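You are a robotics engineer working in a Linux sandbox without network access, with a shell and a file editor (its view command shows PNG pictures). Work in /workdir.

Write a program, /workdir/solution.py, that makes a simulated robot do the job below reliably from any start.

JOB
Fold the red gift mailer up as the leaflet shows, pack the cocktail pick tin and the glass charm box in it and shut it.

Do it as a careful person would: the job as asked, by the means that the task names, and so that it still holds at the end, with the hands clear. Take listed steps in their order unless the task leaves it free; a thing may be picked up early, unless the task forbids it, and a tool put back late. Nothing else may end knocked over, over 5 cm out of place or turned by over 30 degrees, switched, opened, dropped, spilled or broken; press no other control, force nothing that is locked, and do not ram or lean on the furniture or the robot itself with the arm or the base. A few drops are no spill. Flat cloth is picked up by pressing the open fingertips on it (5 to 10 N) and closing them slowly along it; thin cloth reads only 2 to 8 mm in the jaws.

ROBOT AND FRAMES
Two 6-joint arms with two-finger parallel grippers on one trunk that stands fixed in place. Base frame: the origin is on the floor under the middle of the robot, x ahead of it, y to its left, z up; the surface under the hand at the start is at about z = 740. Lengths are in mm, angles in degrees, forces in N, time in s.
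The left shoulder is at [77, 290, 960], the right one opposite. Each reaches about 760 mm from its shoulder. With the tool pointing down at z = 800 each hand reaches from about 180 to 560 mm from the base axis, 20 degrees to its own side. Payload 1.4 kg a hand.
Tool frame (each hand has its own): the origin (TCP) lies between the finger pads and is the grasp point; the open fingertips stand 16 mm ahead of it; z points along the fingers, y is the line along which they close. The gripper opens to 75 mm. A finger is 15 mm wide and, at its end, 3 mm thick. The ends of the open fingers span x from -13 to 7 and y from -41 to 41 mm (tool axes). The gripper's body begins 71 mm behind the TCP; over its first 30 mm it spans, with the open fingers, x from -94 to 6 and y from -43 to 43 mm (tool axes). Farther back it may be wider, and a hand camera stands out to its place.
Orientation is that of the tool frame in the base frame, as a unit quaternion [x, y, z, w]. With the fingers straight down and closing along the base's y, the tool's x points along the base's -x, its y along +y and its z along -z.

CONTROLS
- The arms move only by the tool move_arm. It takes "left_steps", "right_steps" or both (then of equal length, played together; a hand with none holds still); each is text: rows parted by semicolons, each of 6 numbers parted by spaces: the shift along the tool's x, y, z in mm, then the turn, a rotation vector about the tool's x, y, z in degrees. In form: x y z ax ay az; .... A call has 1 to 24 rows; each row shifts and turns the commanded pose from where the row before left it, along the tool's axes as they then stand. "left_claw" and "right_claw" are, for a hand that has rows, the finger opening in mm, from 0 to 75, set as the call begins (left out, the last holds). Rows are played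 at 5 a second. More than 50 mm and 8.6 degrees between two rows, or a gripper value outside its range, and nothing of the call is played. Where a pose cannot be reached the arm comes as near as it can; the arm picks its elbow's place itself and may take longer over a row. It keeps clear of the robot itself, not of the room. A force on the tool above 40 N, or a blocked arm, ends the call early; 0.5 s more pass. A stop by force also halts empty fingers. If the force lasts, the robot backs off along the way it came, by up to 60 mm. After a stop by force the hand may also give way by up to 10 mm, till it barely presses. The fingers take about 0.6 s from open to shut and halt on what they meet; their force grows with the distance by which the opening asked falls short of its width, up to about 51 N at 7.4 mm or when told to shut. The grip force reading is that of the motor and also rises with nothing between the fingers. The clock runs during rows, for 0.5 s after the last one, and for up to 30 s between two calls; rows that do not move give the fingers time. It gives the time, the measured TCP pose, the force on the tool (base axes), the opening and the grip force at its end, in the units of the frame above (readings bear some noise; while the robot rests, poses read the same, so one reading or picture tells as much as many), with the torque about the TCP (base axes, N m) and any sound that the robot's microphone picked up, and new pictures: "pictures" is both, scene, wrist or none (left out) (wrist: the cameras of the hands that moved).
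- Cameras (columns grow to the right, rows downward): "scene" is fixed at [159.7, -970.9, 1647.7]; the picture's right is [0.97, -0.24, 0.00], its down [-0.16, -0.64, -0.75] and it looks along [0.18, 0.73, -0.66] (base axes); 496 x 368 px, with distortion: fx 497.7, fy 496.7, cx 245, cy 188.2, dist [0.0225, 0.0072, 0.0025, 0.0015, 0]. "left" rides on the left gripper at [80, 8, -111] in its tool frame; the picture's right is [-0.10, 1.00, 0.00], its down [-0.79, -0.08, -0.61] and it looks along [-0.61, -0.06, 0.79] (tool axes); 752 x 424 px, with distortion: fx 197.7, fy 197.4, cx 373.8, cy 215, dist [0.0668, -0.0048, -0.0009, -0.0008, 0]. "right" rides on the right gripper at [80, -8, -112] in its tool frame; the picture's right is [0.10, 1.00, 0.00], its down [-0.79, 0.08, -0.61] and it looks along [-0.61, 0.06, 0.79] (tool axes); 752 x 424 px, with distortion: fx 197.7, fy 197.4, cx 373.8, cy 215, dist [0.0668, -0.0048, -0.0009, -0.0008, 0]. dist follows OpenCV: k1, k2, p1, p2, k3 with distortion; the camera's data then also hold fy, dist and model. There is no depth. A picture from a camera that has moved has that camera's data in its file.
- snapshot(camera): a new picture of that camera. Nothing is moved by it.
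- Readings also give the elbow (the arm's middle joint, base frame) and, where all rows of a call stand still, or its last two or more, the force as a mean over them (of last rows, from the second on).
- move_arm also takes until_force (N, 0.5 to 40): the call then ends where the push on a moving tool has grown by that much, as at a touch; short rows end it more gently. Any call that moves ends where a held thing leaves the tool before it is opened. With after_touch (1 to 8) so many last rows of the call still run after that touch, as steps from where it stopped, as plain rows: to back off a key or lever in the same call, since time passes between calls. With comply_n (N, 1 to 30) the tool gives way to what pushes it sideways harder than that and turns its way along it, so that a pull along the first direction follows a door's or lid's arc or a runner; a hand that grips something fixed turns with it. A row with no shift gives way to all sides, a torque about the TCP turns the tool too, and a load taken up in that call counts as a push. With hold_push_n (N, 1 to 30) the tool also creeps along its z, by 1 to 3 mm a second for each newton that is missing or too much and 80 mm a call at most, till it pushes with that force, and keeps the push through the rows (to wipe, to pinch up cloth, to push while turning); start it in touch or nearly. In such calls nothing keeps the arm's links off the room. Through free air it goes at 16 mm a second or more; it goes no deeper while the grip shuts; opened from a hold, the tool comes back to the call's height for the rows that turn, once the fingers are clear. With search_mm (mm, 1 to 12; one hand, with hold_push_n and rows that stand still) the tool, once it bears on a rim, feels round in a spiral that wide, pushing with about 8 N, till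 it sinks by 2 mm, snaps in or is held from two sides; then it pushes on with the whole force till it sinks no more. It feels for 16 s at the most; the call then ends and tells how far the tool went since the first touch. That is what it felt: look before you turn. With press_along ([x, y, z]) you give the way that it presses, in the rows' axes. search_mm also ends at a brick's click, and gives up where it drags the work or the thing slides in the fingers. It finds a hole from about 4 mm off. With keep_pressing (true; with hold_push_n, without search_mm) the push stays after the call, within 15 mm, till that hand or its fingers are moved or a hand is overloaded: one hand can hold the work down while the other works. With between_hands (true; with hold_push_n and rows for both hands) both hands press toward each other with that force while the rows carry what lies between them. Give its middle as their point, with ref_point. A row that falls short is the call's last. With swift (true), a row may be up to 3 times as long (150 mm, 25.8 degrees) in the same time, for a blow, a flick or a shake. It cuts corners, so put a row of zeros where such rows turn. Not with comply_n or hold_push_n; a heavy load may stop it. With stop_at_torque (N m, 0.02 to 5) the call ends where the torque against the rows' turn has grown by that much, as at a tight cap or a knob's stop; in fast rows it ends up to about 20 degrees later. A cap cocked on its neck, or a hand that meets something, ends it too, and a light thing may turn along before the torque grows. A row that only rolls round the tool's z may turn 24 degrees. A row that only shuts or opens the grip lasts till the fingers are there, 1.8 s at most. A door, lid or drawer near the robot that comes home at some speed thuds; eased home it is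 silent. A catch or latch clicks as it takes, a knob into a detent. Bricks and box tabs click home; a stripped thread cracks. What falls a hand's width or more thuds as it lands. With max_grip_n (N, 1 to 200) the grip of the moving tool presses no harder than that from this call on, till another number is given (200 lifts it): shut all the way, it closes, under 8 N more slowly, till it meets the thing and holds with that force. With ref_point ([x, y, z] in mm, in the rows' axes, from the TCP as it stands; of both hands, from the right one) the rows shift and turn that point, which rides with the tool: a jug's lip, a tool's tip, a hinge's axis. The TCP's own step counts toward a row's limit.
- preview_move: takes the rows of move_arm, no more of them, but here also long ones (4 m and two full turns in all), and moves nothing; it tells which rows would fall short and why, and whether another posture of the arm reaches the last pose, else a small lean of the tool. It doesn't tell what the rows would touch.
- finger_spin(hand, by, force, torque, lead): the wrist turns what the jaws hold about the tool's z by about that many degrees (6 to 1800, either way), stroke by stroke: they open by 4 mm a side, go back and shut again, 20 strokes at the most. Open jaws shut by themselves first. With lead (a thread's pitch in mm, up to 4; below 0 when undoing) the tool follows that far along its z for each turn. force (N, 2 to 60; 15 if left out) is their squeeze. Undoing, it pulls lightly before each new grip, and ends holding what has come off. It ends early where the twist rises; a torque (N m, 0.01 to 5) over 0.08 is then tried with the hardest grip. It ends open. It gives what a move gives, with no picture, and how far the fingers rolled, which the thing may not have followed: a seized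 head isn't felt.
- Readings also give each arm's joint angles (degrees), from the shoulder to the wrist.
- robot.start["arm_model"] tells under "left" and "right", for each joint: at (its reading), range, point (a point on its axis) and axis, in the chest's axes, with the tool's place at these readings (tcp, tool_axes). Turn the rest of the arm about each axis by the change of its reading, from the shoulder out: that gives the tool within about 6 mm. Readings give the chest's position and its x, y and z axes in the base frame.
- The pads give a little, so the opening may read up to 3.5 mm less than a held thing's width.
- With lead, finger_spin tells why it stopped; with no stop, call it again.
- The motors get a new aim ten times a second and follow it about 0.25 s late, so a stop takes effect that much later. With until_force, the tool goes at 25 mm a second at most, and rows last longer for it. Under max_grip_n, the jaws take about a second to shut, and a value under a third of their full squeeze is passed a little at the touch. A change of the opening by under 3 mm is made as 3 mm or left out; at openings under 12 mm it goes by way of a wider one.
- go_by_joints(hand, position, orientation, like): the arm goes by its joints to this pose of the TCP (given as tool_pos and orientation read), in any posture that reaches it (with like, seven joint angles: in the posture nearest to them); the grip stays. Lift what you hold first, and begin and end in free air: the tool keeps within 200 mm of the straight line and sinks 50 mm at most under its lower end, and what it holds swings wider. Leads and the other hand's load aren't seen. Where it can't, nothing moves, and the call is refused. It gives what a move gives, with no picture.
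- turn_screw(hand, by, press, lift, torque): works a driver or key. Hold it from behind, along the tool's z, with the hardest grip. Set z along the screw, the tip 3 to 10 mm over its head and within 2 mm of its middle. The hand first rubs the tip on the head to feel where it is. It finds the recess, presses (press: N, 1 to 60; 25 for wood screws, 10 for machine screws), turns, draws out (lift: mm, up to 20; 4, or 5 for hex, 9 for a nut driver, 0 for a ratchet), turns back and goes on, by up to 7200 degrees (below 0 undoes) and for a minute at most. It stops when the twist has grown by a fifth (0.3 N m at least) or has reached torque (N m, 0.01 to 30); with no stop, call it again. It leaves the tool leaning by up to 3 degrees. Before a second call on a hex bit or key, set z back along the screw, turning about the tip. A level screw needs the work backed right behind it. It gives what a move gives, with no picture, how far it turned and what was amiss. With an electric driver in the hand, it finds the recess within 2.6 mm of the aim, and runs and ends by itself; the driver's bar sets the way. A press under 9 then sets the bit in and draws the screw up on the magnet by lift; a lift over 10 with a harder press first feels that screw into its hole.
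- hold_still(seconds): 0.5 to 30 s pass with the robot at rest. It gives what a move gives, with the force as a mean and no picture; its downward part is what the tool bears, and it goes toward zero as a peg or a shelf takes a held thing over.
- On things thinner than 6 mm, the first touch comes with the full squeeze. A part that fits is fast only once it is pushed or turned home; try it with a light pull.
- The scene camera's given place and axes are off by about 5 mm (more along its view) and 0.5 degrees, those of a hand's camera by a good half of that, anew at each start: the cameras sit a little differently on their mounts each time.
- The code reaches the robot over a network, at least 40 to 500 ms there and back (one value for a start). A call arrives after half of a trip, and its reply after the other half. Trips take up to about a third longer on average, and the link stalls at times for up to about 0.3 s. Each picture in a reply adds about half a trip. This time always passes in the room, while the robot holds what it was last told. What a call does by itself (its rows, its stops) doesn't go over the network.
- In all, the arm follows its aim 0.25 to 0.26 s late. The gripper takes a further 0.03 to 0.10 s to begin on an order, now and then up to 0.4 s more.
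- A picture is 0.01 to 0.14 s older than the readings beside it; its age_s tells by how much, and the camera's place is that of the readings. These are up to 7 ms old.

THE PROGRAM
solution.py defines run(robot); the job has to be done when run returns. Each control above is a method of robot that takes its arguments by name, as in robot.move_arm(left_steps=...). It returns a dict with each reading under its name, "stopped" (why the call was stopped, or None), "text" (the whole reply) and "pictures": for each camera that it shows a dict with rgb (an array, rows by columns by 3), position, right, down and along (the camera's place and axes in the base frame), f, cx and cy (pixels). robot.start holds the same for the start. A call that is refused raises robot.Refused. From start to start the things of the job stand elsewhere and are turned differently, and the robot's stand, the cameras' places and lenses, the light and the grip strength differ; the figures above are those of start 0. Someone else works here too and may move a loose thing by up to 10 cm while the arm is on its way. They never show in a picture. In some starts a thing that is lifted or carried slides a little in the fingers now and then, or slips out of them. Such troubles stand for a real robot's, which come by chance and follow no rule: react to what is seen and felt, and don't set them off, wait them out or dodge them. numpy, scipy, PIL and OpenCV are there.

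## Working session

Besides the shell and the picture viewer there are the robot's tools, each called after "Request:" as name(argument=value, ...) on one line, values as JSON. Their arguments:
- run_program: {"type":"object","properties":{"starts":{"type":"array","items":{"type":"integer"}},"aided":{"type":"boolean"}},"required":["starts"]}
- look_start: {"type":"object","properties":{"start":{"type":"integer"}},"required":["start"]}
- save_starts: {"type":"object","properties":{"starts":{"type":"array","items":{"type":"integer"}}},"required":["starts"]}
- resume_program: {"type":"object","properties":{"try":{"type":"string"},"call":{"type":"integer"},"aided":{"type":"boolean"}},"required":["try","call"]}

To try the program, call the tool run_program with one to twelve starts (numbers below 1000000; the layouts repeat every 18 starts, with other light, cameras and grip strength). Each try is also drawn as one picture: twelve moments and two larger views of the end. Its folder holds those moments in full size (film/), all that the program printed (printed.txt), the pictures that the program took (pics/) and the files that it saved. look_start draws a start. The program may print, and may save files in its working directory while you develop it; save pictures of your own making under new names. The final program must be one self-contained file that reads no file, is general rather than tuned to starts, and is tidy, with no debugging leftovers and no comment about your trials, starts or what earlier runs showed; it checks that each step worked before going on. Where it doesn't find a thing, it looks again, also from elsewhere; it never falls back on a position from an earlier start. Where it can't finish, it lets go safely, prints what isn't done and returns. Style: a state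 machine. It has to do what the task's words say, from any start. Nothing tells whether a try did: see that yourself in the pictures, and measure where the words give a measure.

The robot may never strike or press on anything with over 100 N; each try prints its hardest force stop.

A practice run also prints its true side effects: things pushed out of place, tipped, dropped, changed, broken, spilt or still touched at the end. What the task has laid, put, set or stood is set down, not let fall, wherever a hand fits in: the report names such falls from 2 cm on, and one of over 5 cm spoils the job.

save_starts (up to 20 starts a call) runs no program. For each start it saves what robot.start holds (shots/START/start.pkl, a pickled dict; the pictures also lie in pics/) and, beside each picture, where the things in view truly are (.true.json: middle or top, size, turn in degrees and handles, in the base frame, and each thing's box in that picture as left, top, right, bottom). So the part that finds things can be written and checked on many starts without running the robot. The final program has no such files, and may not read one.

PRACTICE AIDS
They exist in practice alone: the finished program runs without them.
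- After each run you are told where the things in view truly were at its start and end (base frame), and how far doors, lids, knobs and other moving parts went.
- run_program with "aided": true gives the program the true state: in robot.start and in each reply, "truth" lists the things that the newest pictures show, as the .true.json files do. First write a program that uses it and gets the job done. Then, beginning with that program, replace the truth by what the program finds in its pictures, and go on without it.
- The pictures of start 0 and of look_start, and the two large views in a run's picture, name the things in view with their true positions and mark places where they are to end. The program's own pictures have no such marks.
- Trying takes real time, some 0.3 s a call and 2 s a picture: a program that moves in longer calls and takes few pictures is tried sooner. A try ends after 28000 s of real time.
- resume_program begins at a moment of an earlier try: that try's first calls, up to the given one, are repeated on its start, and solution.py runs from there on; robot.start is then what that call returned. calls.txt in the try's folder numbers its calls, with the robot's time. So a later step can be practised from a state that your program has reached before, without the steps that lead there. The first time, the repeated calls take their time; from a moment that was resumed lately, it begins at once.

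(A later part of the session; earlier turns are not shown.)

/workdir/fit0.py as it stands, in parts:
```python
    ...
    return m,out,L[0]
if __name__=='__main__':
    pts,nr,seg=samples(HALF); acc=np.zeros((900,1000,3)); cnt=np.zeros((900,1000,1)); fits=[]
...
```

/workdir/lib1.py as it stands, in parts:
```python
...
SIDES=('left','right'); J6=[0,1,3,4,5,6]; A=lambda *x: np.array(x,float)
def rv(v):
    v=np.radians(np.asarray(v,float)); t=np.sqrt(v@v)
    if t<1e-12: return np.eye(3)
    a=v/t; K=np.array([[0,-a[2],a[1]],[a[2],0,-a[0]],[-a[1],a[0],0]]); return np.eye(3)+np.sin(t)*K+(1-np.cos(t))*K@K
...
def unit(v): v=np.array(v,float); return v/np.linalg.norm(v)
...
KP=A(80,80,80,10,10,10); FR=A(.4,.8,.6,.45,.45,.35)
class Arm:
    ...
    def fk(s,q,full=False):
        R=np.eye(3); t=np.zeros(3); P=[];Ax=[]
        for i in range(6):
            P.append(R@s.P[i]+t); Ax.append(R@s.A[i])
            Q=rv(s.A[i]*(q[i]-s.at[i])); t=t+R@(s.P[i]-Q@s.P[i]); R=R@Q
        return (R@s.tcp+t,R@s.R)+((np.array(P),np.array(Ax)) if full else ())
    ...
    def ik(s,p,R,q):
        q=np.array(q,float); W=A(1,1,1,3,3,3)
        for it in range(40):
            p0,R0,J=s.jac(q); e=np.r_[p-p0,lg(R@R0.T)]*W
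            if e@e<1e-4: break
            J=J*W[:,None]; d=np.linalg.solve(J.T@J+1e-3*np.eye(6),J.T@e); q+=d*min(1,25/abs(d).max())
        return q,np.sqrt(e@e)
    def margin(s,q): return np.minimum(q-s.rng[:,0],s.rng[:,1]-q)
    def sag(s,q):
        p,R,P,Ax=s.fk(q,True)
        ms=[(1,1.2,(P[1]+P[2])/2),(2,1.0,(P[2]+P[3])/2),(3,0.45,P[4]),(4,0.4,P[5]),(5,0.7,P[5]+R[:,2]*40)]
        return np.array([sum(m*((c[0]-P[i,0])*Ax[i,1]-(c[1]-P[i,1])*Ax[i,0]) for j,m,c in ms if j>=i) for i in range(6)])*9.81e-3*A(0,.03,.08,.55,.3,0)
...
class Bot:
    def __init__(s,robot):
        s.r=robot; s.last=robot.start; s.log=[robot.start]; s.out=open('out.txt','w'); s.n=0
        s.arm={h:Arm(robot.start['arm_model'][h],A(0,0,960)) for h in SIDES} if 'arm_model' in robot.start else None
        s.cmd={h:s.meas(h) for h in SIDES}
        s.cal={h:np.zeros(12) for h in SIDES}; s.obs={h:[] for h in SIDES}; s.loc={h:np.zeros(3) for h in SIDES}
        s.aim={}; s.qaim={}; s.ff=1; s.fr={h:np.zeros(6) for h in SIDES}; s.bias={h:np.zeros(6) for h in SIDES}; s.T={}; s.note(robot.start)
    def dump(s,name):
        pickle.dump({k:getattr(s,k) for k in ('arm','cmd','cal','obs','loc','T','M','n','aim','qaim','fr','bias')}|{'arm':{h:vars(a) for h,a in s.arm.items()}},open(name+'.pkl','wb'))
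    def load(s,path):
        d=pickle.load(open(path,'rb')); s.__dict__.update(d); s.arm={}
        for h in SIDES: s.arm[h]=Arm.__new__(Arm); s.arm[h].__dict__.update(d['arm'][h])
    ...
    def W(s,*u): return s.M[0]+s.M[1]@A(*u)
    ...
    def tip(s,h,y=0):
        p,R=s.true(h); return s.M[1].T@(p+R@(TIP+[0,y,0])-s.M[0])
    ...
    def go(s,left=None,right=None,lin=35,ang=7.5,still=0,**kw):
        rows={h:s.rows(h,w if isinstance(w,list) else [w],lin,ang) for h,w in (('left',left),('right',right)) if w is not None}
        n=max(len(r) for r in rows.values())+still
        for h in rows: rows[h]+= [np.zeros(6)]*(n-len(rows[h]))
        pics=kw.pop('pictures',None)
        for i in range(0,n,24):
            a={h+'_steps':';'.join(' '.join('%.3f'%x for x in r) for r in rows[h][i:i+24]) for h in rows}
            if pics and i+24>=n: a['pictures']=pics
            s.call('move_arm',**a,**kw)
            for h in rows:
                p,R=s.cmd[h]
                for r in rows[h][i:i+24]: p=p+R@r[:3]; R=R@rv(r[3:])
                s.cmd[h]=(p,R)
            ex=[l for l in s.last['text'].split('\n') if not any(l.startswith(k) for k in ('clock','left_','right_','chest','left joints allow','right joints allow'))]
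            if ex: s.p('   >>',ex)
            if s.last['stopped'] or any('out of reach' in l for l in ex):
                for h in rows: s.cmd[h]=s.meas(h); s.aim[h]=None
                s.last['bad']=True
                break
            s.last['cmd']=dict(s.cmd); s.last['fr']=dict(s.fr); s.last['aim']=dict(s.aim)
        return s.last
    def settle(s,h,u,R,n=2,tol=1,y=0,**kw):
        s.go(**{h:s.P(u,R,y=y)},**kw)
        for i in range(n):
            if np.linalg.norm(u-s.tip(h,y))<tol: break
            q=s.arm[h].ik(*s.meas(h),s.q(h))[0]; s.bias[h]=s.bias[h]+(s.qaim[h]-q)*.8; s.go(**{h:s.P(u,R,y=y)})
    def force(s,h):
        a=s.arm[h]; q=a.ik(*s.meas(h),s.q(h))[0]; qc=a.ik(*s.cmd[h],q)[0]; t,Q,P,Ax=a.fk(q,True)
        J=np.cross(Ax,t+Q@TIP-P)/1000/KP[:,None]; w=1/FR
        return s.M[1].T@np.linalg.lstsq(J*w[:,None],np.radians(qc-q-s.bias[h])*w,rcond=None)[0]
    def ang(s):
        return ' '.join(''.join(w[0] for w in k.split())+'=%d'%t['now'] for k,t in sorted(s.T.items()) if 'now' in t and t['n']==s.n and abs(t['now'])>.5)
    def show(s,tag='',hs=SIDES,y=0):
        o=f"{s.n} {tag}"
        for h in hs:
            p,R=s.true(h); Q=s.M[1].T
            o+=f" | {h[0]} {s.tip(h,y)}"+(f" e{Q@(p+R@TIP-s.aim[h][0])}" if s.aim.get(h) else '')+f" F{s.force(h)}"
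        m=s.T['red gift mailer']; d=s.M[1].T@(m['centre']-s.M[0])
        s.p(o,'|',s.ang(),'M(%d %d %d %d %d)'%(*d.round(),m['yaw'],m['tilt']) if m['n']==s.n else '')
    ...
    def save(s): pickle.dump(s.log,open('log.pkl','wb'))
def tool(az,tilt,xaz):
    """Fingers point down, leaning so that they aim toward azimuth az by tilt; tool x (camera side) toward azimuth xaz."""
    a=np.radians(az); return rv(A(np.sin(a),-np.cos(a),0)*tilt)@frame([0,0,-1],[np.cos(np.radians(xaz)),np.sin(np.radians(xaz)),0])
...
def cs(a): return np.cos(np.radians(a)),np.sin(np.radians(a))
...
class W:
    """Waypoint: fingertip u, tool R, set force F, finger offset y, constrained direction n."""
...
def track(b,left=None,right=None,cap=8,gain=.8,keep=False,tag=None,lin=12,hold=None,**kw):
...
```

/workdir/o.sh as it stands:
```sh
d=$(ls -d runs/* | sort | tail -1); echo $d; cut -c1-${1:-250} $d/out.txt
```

```bash
cd /workdir && cat > col1.py <<'EOF'
import numpy as np,pickle
from scipy.optimize import least_squares
np.set_printoptions(precision=1,suppress=True,linewidth=200)
S,B=pickle.load(open('colS.pkl','rb'))
def pack(L,k): return {n:np.array([s[k][n] for s in L]) for n in ('p','R','P','Ax')}
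Ls,Rs,Bs=pack(S,'l'),pack(S,'r'),pack(B,'r'); opS=np.array([s['op'] for s in S]); opB=np.array([s['op'] for s in B])
# tool spheres x,y,z,r ; finger spheres (mirrored, moved with opening)
T0=np.array([[-44,0,-100,42],[-44,0,-135,36],[80,0,-120,30],[40,0,-115,22],[-75,0,-85,25],[-10,0,-85,25],[95,0,-135,20]],float)
F0=np.array([[0,2,8,10],[-12,4,-15,14],[-25,8,-45,22],[-65,8,-58,22]],float)
L0=np.array([36,36,36,30,36,25,25.])
def spheres(x,K,op,sg):
    T=x[:28].reshape(7,4); F=x[28:44].reshape(4,4); L=x[44:51]; n=len(op)
    loc=np.concatenate([np.tile(T[None,:,:3]*[1,sg,1],(n,1,1))]+[(F[None,:,:3]+np.c_[0*op,op/2,0*op][:,None])*[1,s,1] for s in (1,-1)],1)
    c=K['p'][:,None]+np.einsum('nij,nkj->nki',K['R'],loc); r=np.r_[T[:,3],F[:,3],F[:,3]]
    P,Ax,R=K['P'],K['Ax'],K['R']; w=K['p']+R@np.array([-44,0,-166.4]); o=P[:,4]-w; o/=np.linalg.norm(o,axis=1)[:,None]
    ex=[w,w+o*L[5],P[:,3],P[:,3]+Ax[:,3]*L[6],P[:,3]-Ax[:,3]*L[6]]+[P[:,3]+(P[:,2]-P[:,3])*t for t in (.15,.3,.5)]
    return np.concatenate([c,np.stack(ex,1)],1),np.r_[r,L[0],L[1],L[2],L[4],L[4],L[3],L[3],L[3]]
def dS(x):
    a,ra=spheres(x,Ls,opS,1); b,rb=spheres(x,Rs,opS,-1)
    d=np.linalg.norm(a[:,:,None]-b[:,None],axis=3)-ra[:,None]-rb; return d.reshape(len(d),-1)
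def dB(x):
    b,rb=spheres(x,Bs,opB,-1); X,z0,z1=x[51:54]
    dx=b[...,0]-X; dz=np.maximum(z0-b[...,2],b[...,2]-z1)
    return np.hypot(np.maximum(dx,0),np.maximum(dz,0))+np.minimum(np.maximum(dx,dz),0)-rb
fS=np.array([s['free'] for s in S]); fB=np.array([s['free'] for s in B])
x0=np.r_[T0.ravel(),F0.ravel(),L0,165,825,880]
def sm(d,t): m=d.min(1); return m-t*np.log(np.exp(-(d-m[:,None])/t).sum(1))
def res(x,t):
    a=sm(dS(x),t); b=sm(dB(x),t); return np.r_[np.where(fS,np.minimum(a,0),a),np.where(fB,np.minimum(b,0),b),(x-x0)*.15]
x=x0.copy()
for t in (3,1,.3):
    x=least_squares(res,x,args=(t,),loss='soft_l1',f_scale=3,max_nfev=25).x; r=res(x,t)
    print(t,np.percentile(abs(r[:len(S)][~fS]),[50,90,99]),np.percentile(abs(r[len(S):len(S)+len(B)][~fB]),[50,90,99]))
print(x[:28].reshape(7,4)); print(x[28:44].reshape(4,4)); print(x[44:]); np.save('colx.npy',x)
EOF
python3 col1.py
```

```text
3 [ 2.8  7.9 16.4] [ 1.7  5.3 18.2]
1 [ 2.7  7.7 14.4] [ 1.7  5.6 19. ]
0.3 [ 2.7  7.7 14.4] [ 1.7  5.8 19. ]
[[ -55.   -53.7  -73.3    6.2]
 [ -42.2   -3.7 -153.4   30. ]
 [  79.    -1.7 -102.8    2. ]
 [  41.    -5.8 -123.2    0.8]
 [ -91.4    1.6  -85.9    9.8]
 [ -15.1   -0.4  -90.7    5.9]
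 [  94.     5.6 -124.8    9.6]]
[[  3.9   2.9  13.2   3.9]
 [  4.6  13.2 -14.6   3.8]
 [  5.3  26.1 -57.4   3.6]
 [-85.4  19.7 -58.4  11.5]]
[ 33.   35.6  36.   28.7  51.   68.1   1.2 162.3 793.5 862.2]
```

```bash
cd /workdir && cat > col2.py <<'EOF'
exec(open('col1.py').read().split('# tool spheres')[0])
def seg(a,b,n): a,b=np.array(a,float),np.array(b,float); return [a+(b-a)*t for t in np.linspace(0,1,n)]
def parts(x):
    F=seg([x[0],1.5,14,2.5],[x[1],x[2],-58,4],7)+seg([-6,1.5,14,2.5],[x[3],x[4],-30,4],4)+seg([x[3],x[4],-30,4],[x[5],x[2],x[6],5],5)[1:]+seg([x[1],x[2],-58,4],[x[5],x[2],x[6],5],5)[1:-1]
    T=[]
    for yy in (-x[7],0,x[7]): T+=seg([x[8],yy,x[9],x[10]],[x[11],yy,x[9],x[10]],4)
    T+=seg([-44,0,-110,x[12]],[-44,0,-150,x[12]],3)+seg([10,0,x[13],x[14]],[60,0,x[15],x[14]],3)
    for yy in (-x[16],x[16]): T+=[[x[17],yy+8,x[18],x[19]],[x[20],yy+8,x[21],x[19]]]
    return np.array(F),np.array(T)
def spheres(x,K,op,sg):
    F,T=parts(x); n=len(op); L=x[22:30]
    loc=np.concatenate([np.tile(T[None,:,:3]*[1,sg,1],(n,1,1))]+[(F[None,:,:3]+np.c_[0*op,op/2,0*op][:,None])*[1,s,1] for s in (1,-1)],1)
    c=K['p'][:,None]+np.einsum('nij,nkj->nki',K['R'],loc); r=np.r_[T[:,3],F[:,3],F[:,3]]
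    P,Ax,R=K['P'],K['Ax'],K['R']; w=K['p']+R@np.array([-44,0,-166.4]); o=P[:,4]-w; o/=np.linalg.norm(o,axis=1)[:,None]
    ex=[w,w+o*L[5],(w+o*L[5]+P[:,3])/2,P[:,3]+Ax[:,3]*L[6],P[:,3]-Ax[:,3]*L[6]]+[P[:,3]+(P[:,2]-P[:,3])*t for t in (.15,.3,.5)]
    return np.concatenate([c,np.stack(ex,1)],1),np.r_[r,L[0],L[1],L[2],L[4],L[4],L[3],L[3],L[3]]
if __name__=='__main__':
    src=open('col1.py').read(); exec(src[src.index('def dS'):src.index('x0=np.r_')].replace('x[51:54]','x[30:33]'))
    x0=np.array([4,3,22,-40,12,-88,-56, 30,-82,-84,12,-6, 31,-105,10,-118, 12,72,-108,10,92,-130, 33,35,30,29,45,66,10,0, 162,800,865.])
    def sm(d,t): m=d.min(1); return m-t*np.log(np.exp(-(d-m[:,None])/t).sum(1))
    def res(x,t):
        a=sm(dS(x),t); b=sm(dB(x),t); return np.r_[np.where(fS,np.minimum(a,0),a),np.where(fB,np.minimum(b,0),b),(x-x0)*.3]
    x=least_squares(res,x0,args=(.3,),loss='soft_l1',f_scale=3,max_nfev=15).x; r=res(x,.3)
    print(np.percentile(r[:len(S)][~fS],[1,10,50,90,99]),np.percentile(r[len(S):len(S)+len(B)][~fB],[1,10,50,90,99])); print(x); np.save('colx.npy',x)
EOF
time python3 col2.py
```

```text
[-9.6 -4.6 -0.1  5.1 10.9] [-4.9 -2.4  0.1  2.7 20.8]
[   6.4    5.    25.4  -42.4   16.   -90.1  -61.3   42.8  -96.3  -77.9    3.3   -5.     6.4 -106.6    4.9 -131.8    8.4   83.  -106.6    4.5   98.9 -125.8   35.4   33.5   33.3   26.8   48.1   72.
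    2.6    0.   161.4  794.   859.7]
real	0m55.170s
user	0m50.559s
sys	0m6.033s
```

```bash
cd /workdir && cat > model.py <<'EOF'
# panels: name -> (parent, hinge point, hinge axis, outline) in the flat blank's frame
def _panels():
    P={'base':(None,None,None,[(-93.3,-56.5),(93.3,-56.5),(93.3,56.5),(-93.3,56.5)]),
       'fw':('base',(0,-56.5),(-1,0),[(-90,-56.5),(-90,-119.5),(-10,-119.5),(-8.7,-114.5),(-5,-110.8),(0,-109.5),(5,-110.8),(8.7,-114.5),(10,-119.5),(90,-119.5),(90,-56.5)]),
       'bw':('base',(0,56.5),(1,0),[(-90,56.5),(90,56.5),(90,119.5),(-90,119.5)]),
       'l':('bw',(0,119.5),(1,0),[(-82.3,119.5),(82.3,119.5),(82.3,229),(-82.3,229)]),
       'tf':('l',(0,229),(1,0),[(-77,229),(77,229),(77,262),(74,273),(66,280),(55,283),(-55,283),(-66,280),(-74,273),(-77,262)])}
    ear=[(90,59),(141,59),(141,101),(116,115),(90,117)]
    for k,s in (('l',-1),('r',1)):
        m=lambda pts,t=1: [(s*u,t*v) for u,v in pts][::s*t]
        P[k+'fe']=('fw',(s*90,0),(0,-s),m(ear,-1)); P[k+'be']=('bw',(s*90,0),(0,-s),m(ear))
        P[k+'ow']=('base',(s*93.3,0),(0,-s),m([(93.3,-56.5),(156.3,-56.5),(156.3,56.5),(93.3,56.5)]))
        P[k+'wt']=(k+'ow',(s*156.3,0),(0,-s),m([(156.3,-53),(163.1,-53),(163.1,53),(156.3,53)]))
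        P[k+'iw']=(k+'wt',(s*163.1,0),(0,-s),m([(163.1,-52.5),(223,-50),(223,50),(163.1,52.5)]))
        P[k+'lw']=('l',(s*82.3,0),(0,-s),m([(82.3,119.5),(100,125.5),(118,141),(134.5,166),(134.5,201),(82.3,219)]))
    return P
PANELS=_panels()
def placed(ang):
    T={}
    for k,(par,p,ax,_) in PANELS.items():
        if par is None: T[k]=(np.eye(3),np.zeros(3)); continue
        R,t=T[par]; Q=rv(A(*ax,0)*ang.get(k,0)); c=A(*p,1.25); T[k]=(R@Q,t+R@(c-Q@c))
    return T
def outline(T,k,z=1.25):
    R,t=T[k]; o=np.array(PANELS[k][3],float); return np.c_[o,np.full(len(o),z)]@R.T+t
EOF
cat > plan.py <<'EOF'
exec(open('lib1.py').read()); exec(open('model.py').read())
_st=pickle.load(open('shots/10/start.pkl','rb')); ARM={h:Arm(_st['arm_model'][h],A(0,0,960)) for h in SIDES}
CX=np.load('colx.npy')
def seg(a,b,n): a,b=np.array(a,float),np.array(b,float); return [a+(b-a)*t for t in np.linspace(0,1,n)]
def parts(x):
    F=seg([x[0],1.5,14,2.5],[x[1],x[2],-58,4],7)+seg([-6,1.5,14,2.5],[x[3],x[4],-30,4],4)+seg([x[3],x[4],-30,4],[x[5],x[2],x[6],5],5)[1:]+seg([x[1],x[2],-58,4],[x[5],x[2],x[6],5],5)[1:-1]
    T=[]
    for yy in (-x[7],0,x[7]): T+=seg([x[8],yy,x[9],x[10]],[x[11],yy,x[9],x[10]],4)
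    T+=seg([-44,0,-110,x[12]],[-44,0,-150,x[12]],3)+seg([10,0,x[13],x[14]],[60,0,x[15],x[14]],3)
    for yy in (-x[16],x[16]): T+=[[x[17],yy+8,x[18],x[19]],[x[20],yy+8,x[21],x[19]]]
    return np.array(F),np.array(T)
FC,TC=parts(CX)
# visual shape, for clearance to the card and the table
FV=np.array(seg([3,1.5,13,2],[3,23,-58,3],9)+seg([-5,1.5,13,2],[-40,13,-28,3],6)+seg([-40,13,-28,3],[-90,23,-56,3],6)[1:]+seg([3,23,-58,3],[-90,23,-58,3],6)[1:-1]+seg([3,2,0,2],[3,2,-58,2],7)+seg([-15,2,0,2],[-42,2,-30,2],4)[1:]+seg([-42,2,-30,2],[-90,2,-58,2],5)[1:])
TV=np.array([p for yy in (-35,0,35) for p in seg([-86,yy,-80,9],[-2,yy,-80,9],5)]+seg([-44,0,-110,31],[-44,0,-150,31],3)+seg([10,0,-105,9],[60,0,-122,9],4)+[[x,y+8,z,11] for y in(-11,11) for x,z in ((72,-120),(90,-108),(85,-134),(100,-124))])
class Hand:
    def __init__(s,h,u,R,op=0,y=0,F=(0,0,0),X=385,yaw=-90,Y=0):
        Q=rv([0,0,yaw]); o=A(X,Y,740); a=ARM[h]; Rw=Q@R; tip=o+Q@(np.array(u,float)-R[:,1]*y); s.h=h
        q,s.e=a.ik(tip-Rw@TIP,Rw,a.at); t,Rr,P,Ax=a.fk(q,True); qc=q+np.degrees(np.cross(Ax,tip-P)@(Q@np.array(F,float))/1000/KP)-a.sag(q)
        s.q=qc; s.jm=a.margin(qc).min() if s.e<.5 else -50; s.j=a.margin(qc).argmin()+1; sg=1 if h=='left' else -1
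        def sph(q,Fp,Tp):
            p,R,P,Ax=a.fk(q,True); L=CX[22:30]; loc=np.vstack([Tp[:,:3]*[1,sg,1]]+[(Fp[:,:3]+[0,op/2,0])*[1,k,1] for k in (1,-1)])
            w=p+R@A(-44,0,-166.4); d=unit(P[4]-w); ex=[w,w+d*L[5],(w+d*L[5]+P[3])/2,P[3]]+[P[3]+(P[2]-P[3])*t for t in (.15,.3,.5)]
            return np.vstack([loc@R.T+p,ex]),np.r_[Tp[:,3],Fp[:,3],Fp[:,3],L[0],L[1],L[2],L[4]+2,L[3],L[3],L[3]]
        s.c,s.r=sph(qc,FC,TC); c,s.rv=sph(q,FV,TV); s.cv=(c-o)@Q; s.u=np.array(u,float)
        dx=s.c[:,0]-CX[30]; dz=np.maximum(CX[31]-s.c[:,2],s.c[:,2]-875)
        s.plate=(np.hypot(np.maximum(dx,0),np.maximum(dz,0))+np.minimum(np.maximum(dx,dz),0)-s.r).min()
        far=np.linalg.norm(s.cv-s.u,axis=1)>30; s.table=(s.cv[:,2]-s.rv)[far].min()
    def card(s,ang,skip=14):
        T=placed(ang); far=np.linalg.norm(s.cv-s.u,axis=1)>skip; c,r=s.cv[far],s.rv[far]; out={}
        for k,(R,t) in T.items():
            l=(c-t)@R; o=np.array(PANELS[k][3],float); a=o; e=np.roll(o,-1,0)-o; w=l[:,None,:2]-a
            tt=np.clip((w*e).sum(2)/(e*e).sum(1),0,1); d=np.linalg.norm(w-tt[...,None]*e,axis=2).min(1)
            cr=((w[...,1]>0)!=(w[...,1]-e[:,1]>0))&(w[...,0]<e[:,0]*w[...,1]/np.where(e[:,1]==0,1e-9,e[:,1])); d[cr.sum(1)%2==1]=0
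            out[k]=(np.hypot(d,l[:,2]-1.25)-1.25-r).min()
        return out
    def txt(s,ang=None,n=3):
        o=f'{s.h[0]} J{s.j}:{s.jm:.0f} plate {s.plate:.0f} tab {s.table:.0f}'
        if ang is not None: o+=' '+' '.join(f'{k}:{v:.0f}' for k,v in sorted(s.card(ang).items(),key=lambda x:x[1])[:n])
        return o
def apart(a,b): return (np.linalg.norm(a.c[:,None]-b.c[None],axis=2)-a.r[:,None]-b.r).min()
def both(a,b,ang=None): print(f'apart {apart(a,b):.0f} |',a.txt(ang),'|',b.txt(ang))
def tool2(tu,tv,xaz):
    """Fingers aim tu degrees toward +u and tv toward +v."""
    z=unit([np.tan(np.radians(tu)),np.tan(np.radians(tv)),-1]); return tool(np.degrees(np.arctan2(z[1],z[0])),np.degrees(np.arccos(-z[2])),xaz)
EOF
cat > t5.py <<'EOF'
exec(open('plan.py').read())
K=dict(X=364,yaw=-83)
for hu,ht,hx in ((-60,15,180),(-75,25,180),(-60,25,200),(-60,0,270)):
  L=Hand('left',[hu,0,3],tool(0,ht,hx),75,F=[0,0,-18],**K)
  for tu,xaz in ((0,0),(-12,0),(-12,-20),(0,-150)):
    R=tool2(tu,5,xaz); y=-16*np.sign(R[1,1]); both(L,Hand('right',[75,-119,1],R,30,y,[0,6,0],**K))
EOF
python3 t5.py
```

```text
apart -15 | l J4:63 plate 102 tab 3 | r J3:53 plate 71 tab 5
apart 20 | l J4:63 plate 102 tab 3 | r J3:43 plate 75 tab 4
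apart 21 | l J4:63 plate 102 tab 3 | r J3:45 plate 93 tab 2
apart 42 | l J4:63 plate 102 tab 3 | r J6:24 plate 50 tab 4
apart 26 | l J3:52 plate 90 tab 2 | r J3:53 plate 71 tab 5
apart 49 | l J3:52 plate 90 tab 2 | r J3:43 plate 75 tab 4
apart 40 | l J3:52 plate 90 tab 2 | r J3:45 plate 93 tab 2
apart 63 | l J3:52 plate 90 tab 2 | r J6:24 plate 50 tab 4
apart 12 | l J3:57 plate 102 tab -3 | r J3:53 plate 71 tab 5
apart 33 | l J3:57 plate 102 tab -3 | r J3:43 plate 75 tab 4
apart 38 | l J3:57 plate 102 tab -3 | r J3:45 plate 93 tab 2
apart 47 | l J3:57 plate 102 tab -3 | r J6:24 plate 50 tab 4
apart 20 | l J4:51 plate 84 tab 4 | r J3:53 plate 71 tab 5
apart 40 | l J4:51 plate 84 tab 4 | r J3:43 plate 75 tab 4
apart 36 | l J4:51 plate 84 tab 4 | r J3:45 plate 93 tab 2
apart 47 | l J4:51 plate 84 tab 4 | r J6:24 plate 50 tab 4
```

```bash
cd /workdir && cat >> lib1.py <<'EOF'
def tool2(tu,tv,xaz):
    """Fingers aim tu degrees toward +u and tv toward +v."""
    z=unit([np.tan(np.radians(tu)),np.tan(np.radians(tv)),-1]); return tool(np.degrees(np.arctan2(z[1],z[0])),np.degrees(np.arccos(-z[2])),xaz)
def engage(b,h,edge,az,R,F=5,y0=16,tag=None):
    d=A(*cs(az),0); E=A(*edge,0); Z=A(0,0,1); y=-y0*np.sign(R[:,1]@d)
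    b.go(**{h:b.P(E-10*d+20*Z,R,y=y),h+'_claw':30})
    b.settle(h,E-9*d+8*Z,R,y=y,n=1)
    b.go(**{h:b.P(E-8*d,R,-3*Z,y)},lin=3,still=1); z0=b.tip(h,y)[2]
    b.go(**{h:[b.P(E-7*d+z0*Z,R,-1.5*Z,y),b.P(E+z0*Z,R,F*d-1.5*Z,y)]},lin=3)
    if tag: b.show(tag+' push',[h],y)
    return y,E+d*((b.tip(h,y)-E)@d)+z0*Z
def guard(f):
    def run(robot):
        b=Bot(robot)
        try: f(b)
        except Halt: b.p('HALT')
        b.dump('s1'); b.save()
    return run
class Halt(Exception): pass
EOF
python3 - <<'EOF'
s=open('/workdir/lib1.py').read()
s=s.replace("""                s.last['bad']=True
                break""","""                raise Halt""")
s=s.replace("'aim','qaim','fr','bias')}","'aim','qaim','fr','bias','Fi')}").replace("s.aim={}; s.qaim={};","s.aim={}; s.qaim={}; s.Fi={h:np.zeros(3) for h in SIDES};")
open('/workdir/lib1.py','w').write(s)
EOF
cat > e14.py <<'EOF'
@guard
def run(b):
    b.load('/workdir/runs/004_start10/s0.pkl')
    RL=tool(0,25,180); u=72; R=tool2(-12,5,0)
    b.go(left=b.P([-70,0,20],RL),right=b.P([u,-130,40],R),left_claw=75,right_claw=30,pictures='both')
    b.go(left=b.P([-70,0,3],RL,[0,0,-18]),lin=10,still=1); b.show('hold')
    H=W(b.tip('left'),RL,[0,0,-18],n=[0,0,1])
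    y,E=engage(b,'right',(u,-119.5),90,R,tag='fw'); hv=E[1]+63
    def wp(a,r=63,F=6,n=True,R=R):
        c,s=cs(a); e=A(0,-c,s); return W(A(u,hv,1)+r*e,R,-F*e,y,e if n else None)
    for a in (4,8,12,16,20,25,30,35,40,45,50,45,40,35,30,25):
        track(b,H,wp(a),keep=a!=4,hold='left'); t=b.tip('right',y); an=np.degrees(np.arctan2(t[2]-1,hv-t[1])); c,s=cs(an); F=b.force('right')
        b.p(a,t,'an %.0f ft %.1f fr %.1f'%(an,F@A(0,s,c),F@A(0,c,-s)),b.ang(),b.mp())
EOF
cat lib1.py e14.py > solution.py
```

```text
(no output)
```

Request:
resume_program(try="runs/004_start10", call=11, aided=true)

```text
start 10: the program ran to its end; ended at 54 s after 23 calls; force stops 0; side effects: gift box is still touched; picture: runs/021_start10/film.png
truly, at the start (base frame, mm): red gift mailer middle [364.0, 6.0, 741.0], turned -83.0 degrees; cocktail pick tin middle [413.0, 258.0, 749.0], turned -40.0 degrees; red gift mailer inside top [368.0, 6.0, 743.0], turned -83.0 degrees; glass charm box middle [423.0, -311.0, 750.0], turned -116.0 degrees; red gift mailer left wall top middle [344.0, 165.0, 741.0], turned to 0.0 degrees (shut 90.0, open 0.0); red gift mailer left inner wall middle [340.0, 199.0, 741.0], turned to 0.0 degrees (shut 90.0, open 0.0); red gift mailer right front ear middle [293.0, -119.0, 741.0], turned to -0.0 degrees (shut 90.0, open 0.0); red gift mailer left outer wall middle [349.0, 130.0, 741.0], turned to -0.0 degrees (shut 90.0, open 0.0); red gift mailer right outer wall middle [380.0, -118.0, 741.0], turned to -0.0 degrees (shut 90.0, open 0.0); red gift mailer right wall top middle [384.0, -153.0, 741.0], turned to 0.0 degrees (shut 90.0, open 0.0); red gift mailer right inner wall middle [389.0, -187.0, 741.0], turned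 to 0.0 degrees (shut 90.0, open 0.0); red gift mailer left back ear middle [436.0, 131.0, 741.0], turned to 0.0 degrees (shut 90.0, open 0.0); red gift mailer left front ear middle [264.0, 109.0, 741.0], turned to -0.0 degrees (shut 90.0, open 0.0); red gift mailer front wall middle [277.0, -5.0, 741.0], turned to 0.0 degrees (shut 90.0, open 0.0); red gift mailer right back ear middle [465.0, -97.0, 741.0], turned to 0.0 degrees (shut 90.0, open 0.0); red gift mailer left lid wing middle [525.0, 132.0, 741.0], turned to 0.0 degrees (shut 90.0, open 0.0)
truly, at the end (base frame, mm): red gift mailer middle [368.0, 7.0, 741.0], turned -81.0 degrees; cocktail pick tin middle [413.0, 258.0, 749.0], turned -40.0 degrees; red gift mailer inside top [372.0, 8.0, 743.0], turned -81.0 degrees; glass charm box middle [423.0, -311.0, 750.0], turned -116.0 degrees; red gift mailer left outer wall middle [348.0, 131.0, 742.0], turned to 0.0 degrees (shut 90.0, open 0.0); red gift mailer right front ear middle [301.0, -120.0, 742.0], turned to 0.0 degrees (shut 90.0, open 0.0); red gift mailer left wall top middle [342.0, 165.0, 742.0], turned to -0.0 degrees (shut 90.0, open 0.0); red gift mailer front wall middle [281.0, -7.0, 742.0], turned to 0.0 degrees (shut 90.0, open 0.0); red gift mailer left front ear middle [264.0, 107.0, 742.0], turned to 0.0 degrees (shut 90.0, open 0.0); red gift mailer left back ear middle [435.0, 135.0, 742.0], turned to 0.0 degrees (shut 90.0, open 0.0); red gift mailer right outer wall middle [388.0, -116.0, 742.0], turned to -0.0 degrees (shut 90.0, open 0.0); red gift mailer left inner wall middle [337.0, 199.0, 742.0], turned to -0.0 degrees (shut 90.0, open 0.0); red gift mailer back wall middle [455.0, 22.0, 741.0], turned to -0.0 degrees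 (shut 90.0, open 0.0); red gift mailer right wall top middle [394.0, -150.0, 742.0], turned to 0.0 degrees (shut 90.0, open 0.0); red gift mailer right inner wall middle [399.0, -184.0, 742.0], turned to -0.0 degrees (shut 90.0, open 0.0); red gift mailer left lid wing middle [523.0, 140.0, 742.0], turned to 0.0 degrees (shut 90.0, open 0.0)
truly, parts that move: red gift mailer left wall top turns from 90 (shut) to 0 (open) degrees: 0 at the start, 0 to 0 on the way, -0 at the end; red gift mailer left inner wall turns from 90 (shut) to 0 (open) degrees: 0 at the start, 0 to 0 on the way, -0 at the end; red gift mailer right front ear turns from 90 (shut) to 0 (open) degrees: -0 at the start, -0 to -0 on the way, 0 at the end; red gift mailer left outer wall turns from 90 (shut) to 0 (open) degrees: -0 at the start, -0 to -0 on the way, 0 at the end; red gift mailer right outer wall turns from 90 (shut) to 0 (open) degrees: -0 at the start, -0 to -0 on the way, -0 at the end; red gift mailer right wall top turns from 90 (shut) to 0 (open) degrees: 0 at the start, 0 to 0 on the way, 0 at the end; red gift mailer right inner wall turns from 90 (shut) to 0 (open) degrees: 0 at the start, 0 to 0 on the way, -0 at the end; red gift mailer left back ear turns from 90 (shut) to 0 (open) degrees: 0 at the start, 0 to 0 on the way, 0 at the end
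```

```bash
cd /workdir && sh o.sh; d=$(ls -d runs/* | tail -1); tail -1 $d/calls.txt | cut -c1-100
```

```text
runs/021_start10
13 hold | l [-78.3  -6.6   3.2] e[-8.3 -6.6  0.2] F[  2.7  -0.1 -23.4] | r [  73.9 -134.6   36. ] e[ 1.9 -4.6 -4. ] F[-0.3 -0.2  0.5] |  M(0 0 1 -83 0)
18 fw push | r [  74.2 -118.7    4.5] e[2.3 0.8 0.8] F[-0.4  4.8 -3.6] |  M(0 1 1 -83 0)
4 [  73.3 -114.     6. ] an 5 ft -0.3 fr 5.3  M(-1 3 1 y2 t0)
8 [ 61.6 -90.9  16.8] an 24 ft 2.5 fr 0.6  M(-1 4 1 y2 t0)
12 [ 67.7 -94.1  15.6] an 21 ft -0.7 fr -0.1  M(-1 4 1 y2 t0)
16 [  72.1 -102.    14.2] an 16 ft 1.5 fr -1.5  M(-1 4 1 y2 t0)
20 [  75.9 -108.    14.9] an 15 ft 2.8 fr -1.9  M(-1 4 1 y2 t0)
25 [  72.6 -103.5   21.8] an 24 ft 3.1 fr -2.5  M(-1 4 1 y2 t0)
30 [  73.1 -102.2   25.9] an 28 ft 3.1 fr -3.0  M(-1 4 1 y2 t0)
35 [  73.9 -100.8   29.9] an 33 ft 3.3 fr -3.9  M(-1 4 1 y2 t0)
40 [ 73.1 -97.5  35.9] an 40 ft 1.6 fr -3.0  M(-1 4 1 y2 t0)
45 [ 74.4 -98.5  39.3] an 42 ft 1.4 fr -2.1  M(-1 4 1 y2 t0)
50 [ 72.5 -93.1  43.9] an 49 ft 0.5 fr -1.4  M(-1 4 1 y2 t0)
45 [ 70.8 -94.2  40.4] an 46 ft 0.2 fr -0.2  M(-1 4 1 y2 t0)
40 [ 69.6 -95.3  37.6] an 43 ft -0.1 fr 0.9  M(-1 4 1 y2 t0)
35 [ 69.9 -96.7  33.9] an 39 ft -1.0 fr 1.5  M(-1 4 1 y2 t0)
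30 [  72.5 -101.4   26.4] an 29 ft -1.5 fr 1.5  M(-1 4 1 y2 t0)
25 [ 71.5 -99.1  23.1] an 27 ft -2.6 fr 2.6  M(-1 4 1 y2 t0)
34 54.2 s move_arm
```

```bash
cd /workdir && cat > t5.py <<'EOF'
exec(open('plan.py').read())
import itertools
K=dict(X=385,yaw=-90); out=[]
Ps={}
for tu,xaz in itertools.product((-10,-25,-35),(0,-20,-157,-140,20)):
    R=tool2(tu,7,xaz); y=-31*np.sign(R[1,1]); Ps[tu,xaz]=[Hand('right',[65,-56.5-60*cs(a)[0],1+60*cs(a)[1]],R,60,y,[0,6,0],**K) for a in (0,45)]
for hu,hv,tu,tv,hx in itertools.product((20,-10),(10,),(10,25),(0,-12),(180,225,270,315,337)):
    L=Hand('left',[hu,hv,3],tool2(tu,tv,hx),0,F=[0,0,-18],**K)
    for k,P in Ps.items():
        m=min(min(apart(L,p),p.plate,2*p.jm) for p in P); out.append((min(m,2*L.jm),hu,hv,tu,tv,hx,k))
out.sort(key=lambda x:-x[0])
for hu in (20,-10):
  for tu in (10,25):
    for o in [o for o in out if o[1]==hu and o[3]==tu][:4]: print(np.round(o[0]),o[1:])
EOF
python3 t5.py
```

```text
40.0 (20, 10, 10, -12, 270, (-35, -157))
38.0 (20, 10, 10, -12, 270, (-35, -20))
37.0 (20, 10, 10, -12, 270, (-35, 20))
37.0 (20, 10, 10, -12, 270, (-35, 0))
69.0 (20, 10, 25, -12, 270, (-35, -20))
67.0 (20, 10, 25, 0, 270, (-35, -20))
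58.0 (20, 10, 25, 0, 270, (-25, -20))
58.0 (20, 10, 25, -12, 270, (-25, -20))
64.0 (-10, 10, 10, -12, 270, (-35, -20))
60.0 (-10, 10, 10, 0, 270, (-35, -20))
56.0 (-10, 10, 10, -12, 270, (-35, -140))
55.0 (-10, 10, 10, -12, 270, (-35, 0))
83.0 (-10, 10, 25, 0, 270, (-25, -20))
83.0 (-10, 10, 25, -12, 270, (-25, -20))
71.0 (-10, 10, 25, 0, 270, (-35, -20))
71.0 (-10, 10, 25, -12, 270, (-35, -20))
```

```bash
cd /workdir && cat >> lib1.py <<'EOF'
def press(b,h,uv,R,N=18,op=0,z=2.5):
    b.go(**{h:b.P([*uv,20],R),h+'_claw':op})
    b.go(**{h:b.P([*uv,z],R,[0,0,-2])},lin=8)
    u=b.tip(h); b.go(**{h:b.P(u,R,[0,0,-N])}); b.Fi[h]=np.zeros(3)
    return W(b.tip(h),R,[0,0,-N],n=[0,0,1])
EOF
sed -i "s/def engage(b,h,edge,az,R,F=5,y0=16,tag=None):/def engage(b,h,edge,az,R,F=5,y0=31,tag=None):/; /def engage/,/def guard/ s/h+'_claw':30/h+'_claw':2*y0-2/" lib1.py
cat > e14.py <<'EOF'
@guard
def run(b):
    b.load('/workdir/runs/004_start10/s0.pkl')
    RL=tool2(22,0,270); u=60; R=tool2(-25,8,-10)
    b.go(left=b.P([10,5,30],RL),right=b.P([u,-130,40],R),left_claw=0,right_claw=60,pictures='both')
    H=press(b,'left',(10,5),RL); b.show('hold')
    y,E=engage(b,'right',(u,-119.5),90,R,tag='fw'); hv=E[1]+63; b.p(E)
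    def wp(a,r=63,F=6,n=True,R=R):
        c,s=cs(a); e=A(0,-c,s); return W(A(u,hv,1)+r*e,R,-F*e,y,e if n else None)
    for a in (4,8,12,16,20,25,30,35,40,45,50,45,40,35,30,25):
        track(b,H,wp(a),keep=a!=4,hold='left'); t=b.tip('right',y); an=np.degrees(np.arctan2(t[2]-1,hv-t[1])); c,s=cs(an); F=b.force('right')
        b.p(a,t,'an %.0f ft %.1f fr %.1f'%(an,F@A(0,s,c),F@A(0,c,-s)),b.ang(),b.mp())
        if a>=12 and b.T['front wall']['now']<2: break
EOF
cat lib1.py e14.py > solution.py
```

```text
(no output)
```

Request:
resume_program(try="runs/004_start10", call=11, aided=true)

```text
start 10: the program ran to its end; ended at 45 s after 12 calls; force stops 0; side effects: gift box is still touched; picture: runs/022_start10/film.png
truly, at the start (base frame, mm): red gift mailer middle [364.0, 6.0, 741.0], turned -83.0 degrees; cocktail pick tin middle [413.0, 258.0, 749.0], turned -40.0 degrees; red gift mailer inside top [368.0, 6.0, 743.0], turned -83.0 degrees; glass charm box middle [423.0, -311.0, 750.0], turned -116.0 degrees; red gift mailer left wall top middle [344.0, 165.0, 741.0], turned to 0.0 degrees (shut 90.0, open 0.0); red gift mailer left inner wall middle [340.0, 199.0, 741.0], turned to 0.0 degrees (shut 90.0, open 0.0); red gift mailer right front ear middle [293.0, -119.0, 741.0], turned to -0.0 degrees (shut 90.0, open 0.0); red gift mailer left outer wall middle [349.0, 130.0, 741.0], turned to -0.0 degrees (shut 90.0, open 0.0); red gift mailer right outer wall middle [380.0, -118.0, 741.0], turned to -0.0 degrees (shut 90.0, open 0.0); red gift mailer right wall top middle [384.0, -153.0, 741.0], turned to 0.0 degrees (shut 90.0, open 0.0); red gift mailer right inner wall middle [389.0, -187.0, 741.0], turned to 0.0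 degrees (shut 90.0, open 0.0); red gift mailer left back ear middle [436.0, 131.0, 741.0], turned to 0.0 degrees (shut 90.0, open 0.0); red gift mailer left front ear middle [264.0, 109.0, 741.0], turned to -0.0 degrees (shut 90.0, open 0.0); red gift mailer front wall middle [277.0, -5.0, 741.0], turned to 0.0 degrees (shut 90.0, open 0.0); red gift mailer right back ear middle [465.0, -97.0, 741.0], turned to 0.0 degrees (shut 90.0, open 0.0); red gift mailer left lid wing middle [525.0, 132.0, 741.0], turned to 0.0 degrees (shut 90.0, open 0.0)
truly, at the end (base frame, mm): red gift mailer middle [364.0, 6.0, 741.0], turned -83.0 degrees; cocktail pick tin middle [413.0, 258.0, 749.0], turned -40.0 degrees; red gift mailer inside top [368.0, 7.0, 743.0], turned -83.0 degrees; glass charm box middle [423.0, -311.0, 750.0], turned -116.0 degrees; red gift mailer right outer wall middle [380.0, -118.0, 742.0], turned to 0.0 degrees (shut 90.0, open 0.0); red gift mailer right front ear middle [293.0, -119.0, 742.0], turned to 0.0 degrees (shut 90.0, open 0.0); red gift mailer back wall middle [452.0, 17.0, 741.0], turned to 0.0 degrees (shut 90.0, open 0.0); red gift mailer front wall middle [277.0, -5.0, 741.0], turned to 0.0 degrees (shut 90.0, open 0.0); red gift mailer right wall top middle [384.0, -153.0, 742.0], turned to -0.0 degrees (shut 90.0, open 0.0); red gift mailer left outer wall middle [349.0, 130.0, 742.0], turned to 0.0 degrees (shut 90.0, open 0.0); red gift mailer right inner wall middle [389.0, -187.0, 742.0], turned to -0.0 degrees (shut 90.0, open 0.0); red gift mailer right back ear middle [465.0, -97.0, 742.0], turned to 0.0 degrees (shut 90.0, open 0.0); red gift mailer left back ear middle [436.0, 131.0, 742.0], turned to 0.0 degrees (shut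 90.0, open 0.0); red gift mailer left front ear middle [264.0, 109.0, 742.0], turned to 0.0 degrees (shut 90.0, open 0.0); red gift mailer left wall top middle [344.0, 165.0, 742.0], turned to -0.0 degrees (shut 90.0, open 0.0); red gift mailer lid middle [537.0, 28.0, 741.0], turned to -0.0 degrees (shut 90.0, open 0.0)
truly, parts that move: red gift mailer left wall top turns from 90 (shut) to 0 (open) degrees: 0 at the start, 0 to 0 on the way, -0 at the end; red gift mailer left inner wall turns from 90 (shut) to 0 (open) degrees: 0 at the start, 0 to 0 on the way, 0 at the end; red gift mailer right front ear turns from 90 (shut) to 0 (open) degrees: -0 at the start, -0 to -0 on the way, 0 at the end; red gift mailer left outer wall turns from 90 (shut) to 0 (open) degrees: -0 at the start, -0 to -0 on the way, 0 at the end; red gift mailer right outer wall turns from 90 (shut) to 0 (open) degrees: -0 at the start, -0 to -0 on the way, 0 at the end; red gift mailer right wall top turns from 90 (shut) to 0 (open) degrees: 0 at the start, 0 to 0 on the way, -0 at the end; red gift mailer right inner wall turns from 90 (shut) to 0 (open) degrees: 0 at the start, 0 to 0 on the way, -0 at the end; red gift mailer left back ear turns from 90 (shut) to 0 (open) degrees: 0 at the start, 0 to 0 on the way, 0 at the end
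```

```bash
cd /workdir && sh o.sh; d=$(ls -d runs/* | tail -1); tail -1 $d/calls.txt | cut -c1-100
```

```text
runs/022_start10
15 hold | l [3.6 0.4 1.2] e[-2.5  0.4 -2.2] F[  0.6  -0.5 -17.1] | r [  61.  -135.6   38.5] e[ 1.  -5.6 -1.5] F[-2.   1.  -5.7] |  M(0 0 1 -83 0)
20 fw push | r [ 54.  -86.7  12.8] e[-5.6 32.4 11. ] F[-0.5  1.6 -3.2] |  M(0 0 1 -83 0)
[ 60.  -86.7   5. ]
4 [ 50.3 -35.6  22.1] an 61 ft -0.7 fr 4.0  M(0 0 1 y0 t0)
8 [ 54.7 -50.9  17.7] an 32 ft -2.6 fr 1.8  M(0 0 1 y0 t0)
12 [ 60.6 -62.2  14.9] an 20 ft -0.7 fr -0.0  M(0 0 1 y0 t0)
23 45.4 s move_arm
```

```bash
cd /workdir && cat > e14.py <<'EOF'
@guard
def run(b):
    b.load('/workdir/runs/004_start10/s0.pkl')
    RL=tool2(22,0,270); u=60; h='right'; Z=A(0,0,1)
    b.go(left=b.P([10,5,30],RL),right=b.P([u,-130,40],tool2(-25,8,-10)),left_claw=0,right_claw=60,pictures='both')
    H=press(b,'left',(10,5),RL); b.show('hold')
    for tu,xaz in ((-25,-10),(-18,0)):
        R=tool2(tu,8,xaz); d=A(0,1,0); E=A(u,-119.5,0); y=-31*np.sign(R[:,1]@d)
        b.go(**{h:b.P(E-10*d+20*Z,R,y=y)}); b.show('above',[h],y)
        b.settle(h,E-9*d+8*Z,R,y=y,n=1); b.show('settled',[h],y)
        for f in (3,6):
            b.go(**{h:b.P(E-8*d,R,-f*Z,y)},lin=3,still=1,pictures='wrist'); b.show('touch',[h],y)
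        z0=b.tip(h,y)[2]
        for f in (1,3,5):
            b.go(**{h:b.P(E+z0*Z,R,f*d-3*Z,y)},lin=3,pictures='wrist'); b.show('push%d'%f,[h],y)
        b.go(**{h:b.P(E-10*d+20*Z,R,y=y)})
EOF
cat lib1.py e14.py > solution.py
```

```text
(no output)
```

Request:
resume_program(try="runs/004_start10", call=11, aided=true)

```text
start 10: the program ran to its end; ended at 55 s after 21 calls; force stops 0; side effects: gift box is still touched; picture: runs/023_start10/film.png
truly, at the start (base frame, mm): red gift mailer middle [364.0, 6.0, 741.0], turned -83.0 degrees; cocktail pick tin middle [413.0, 258.0, 749.0], turned -40.0 degrees; red gift mailer inside top [368.0, 6.0, 743.0], turned -83.0 degrees; glass charm box middle [423.0, -311.0, 750.0], turned -116.0 degrees; red gift mailer left wall top middle [344.0, 165.0, 741.0], turned to 0.0 degrees (shut 90.0, open 0.0); red gift mailer left inner wall middle [340.0, 199.0, 741.0], turned to 0.0 degrees (shut 90.0, open 0.0); red gift mailer right front ear middle [293.0, -119.0, 741.0], turned to -0.0 degrees (shut 90.0, open 0.0); red gift mailer left outer wall middle [349.0, 130.0, 741.0], turned to -0.0 degrees (shut 90.0, open 0.0); red gift mailer right outer wall middle [380.0, -118.0, 741.0], turned to -0.0 degrees (shut 90.0, open 0.0); red gift mailer right wall top middle [384.0, -153.0, 741.0], turned to 0.0 degrees (shut 90.0, open 0.0); red gift mailer right inner wall middle [389.0, -187.0, 741.0], turned to 0.0 degrees (shut 90.0, open 0.0); red gift mailer left back ear middle [436.0, 131.0, 741.0], turned to 0.0 degrees (shut 90.0, open 0.0); red gift mailer left front ear middle [264.0, 109.0, 741.0], turned to -0.0 degrees (shut 90.0, open 0.0); red gift mailer front wall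 middle [277.0, -5.0, 741.0], turned to 0.0 degrees (shut 90.0, open 0.0); red gift mailer right back ear middle [465.0, -97.0, 741.0], turned to 0.0 degrees (shut 90.0, open 0.0); red gift mailer left lid wing middle [525.0, 132.0, 741.0], turned to 0.0 degrees (shut 90.0, open 0.0)
truly, at the end (base frame, mm): red gift mailer middle [365.0, 6.0, 741.0], turned -83.0 degrees; cocktail pick tin middle [413.0, 258.0, 749.0], turned -40.0 degrees; red gift mailer inside top [369.0, 7.0, 743.0], turned -83.0 degrees; glass charm box middle [423.0, -311.0, 750.0], turned -116.0 degrees; red gift mailer right front ear middle [293.0, -119.0, 742.0], turned to 0.0 degrees (shut 90.0, open 0.0); red gift mailer front wall middle [278.0, -5.0, 742.0], turned to 0.6 degrees (shut 90.0, open 0.0); red gift mailer back wall middle [452.0, 17.0, 742.0], turned to 0.0 degrees (shut 90.0, open 0.0); red gift mailer right outer wall middle [381.0, -118.0, 742.0], turned to 0.0 degrees (shut 90.0, open 0.0); red gift mailer left outer wall middle [349.0, 130.0, 742.0], turned to 0.0 degrees (shut 90.0, open 0.0); red gift mailer right wall top middle [385.0, -152.0, 742.0], turned to 0.0 degrees (shut 90.0, open 0.0); red gift mailer left back ear middle [436.0, 131.0, 742.0], turned to 0.0 degrees (shut 90.0, open 0.0); red gift mailer right back ear middle [465.0, -97.0, 742.0], turned to 0.0 degrees (shut 90.0, open 0.0); red gift mailer left front ear middle [264.0, 109.0, 742.0], turned to 0.0 degrees (shut 90.0, open 0.0); red gift mailer left wall top middle [345.0, 165.0, 742.0], turned to -0.0 degrees (shut 90.0, open 0.0); red gift mailer right inner wall middle [389.0, -186.0, 742.0], turned to -0.0 degrees (shut 90.0, open 0.0); red gift mailer lid middle [538.0, 28.0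, 742.0], turned to 0.0 degrees (shut 90.0, open 0.0)
truly, parts that move: red gift mailer left wall top turns from 90 (shut) to 0 (open) degrees: 0 at the start, 0 to 0 on the way, -0 at the end; red gift mailer left inner wall turns from 90 (shut) to 0 (open) degrees: 0 at the start, 0 to 0 on the way, 0 at the end; red gift mailer right front ear turns from 90 (shut) to 0 (open) degrees: -0 at the start, -0 to -0 on the way, 0 at the end; red gift mailer left outer wall turns from 90 (shut) to 0 (open) degrees: -0 at the start, -0 to -0 on the way, 0 at the end; red gift mailer right outer wall turns from 90 (shut) to 0 (open) degrees: -0 at the start, -0 to -0 on the way, 0 at the end; red gift mailer right wall top turns from 90 (shut) to 0 (open) degrees: 0 at the start, 0 to 0 on the way, 0 at the end; red gift mailer right inner wall turns from 90 (shut) to 0 (open) degrees: 0 at the start, 0 to 0 on the way, -0 at the end; red gift mailer left back ear turns from 90 (shut) to 0 (open) degrees: 0 at the start, 0 to 0 on the way, 0 at the end
```

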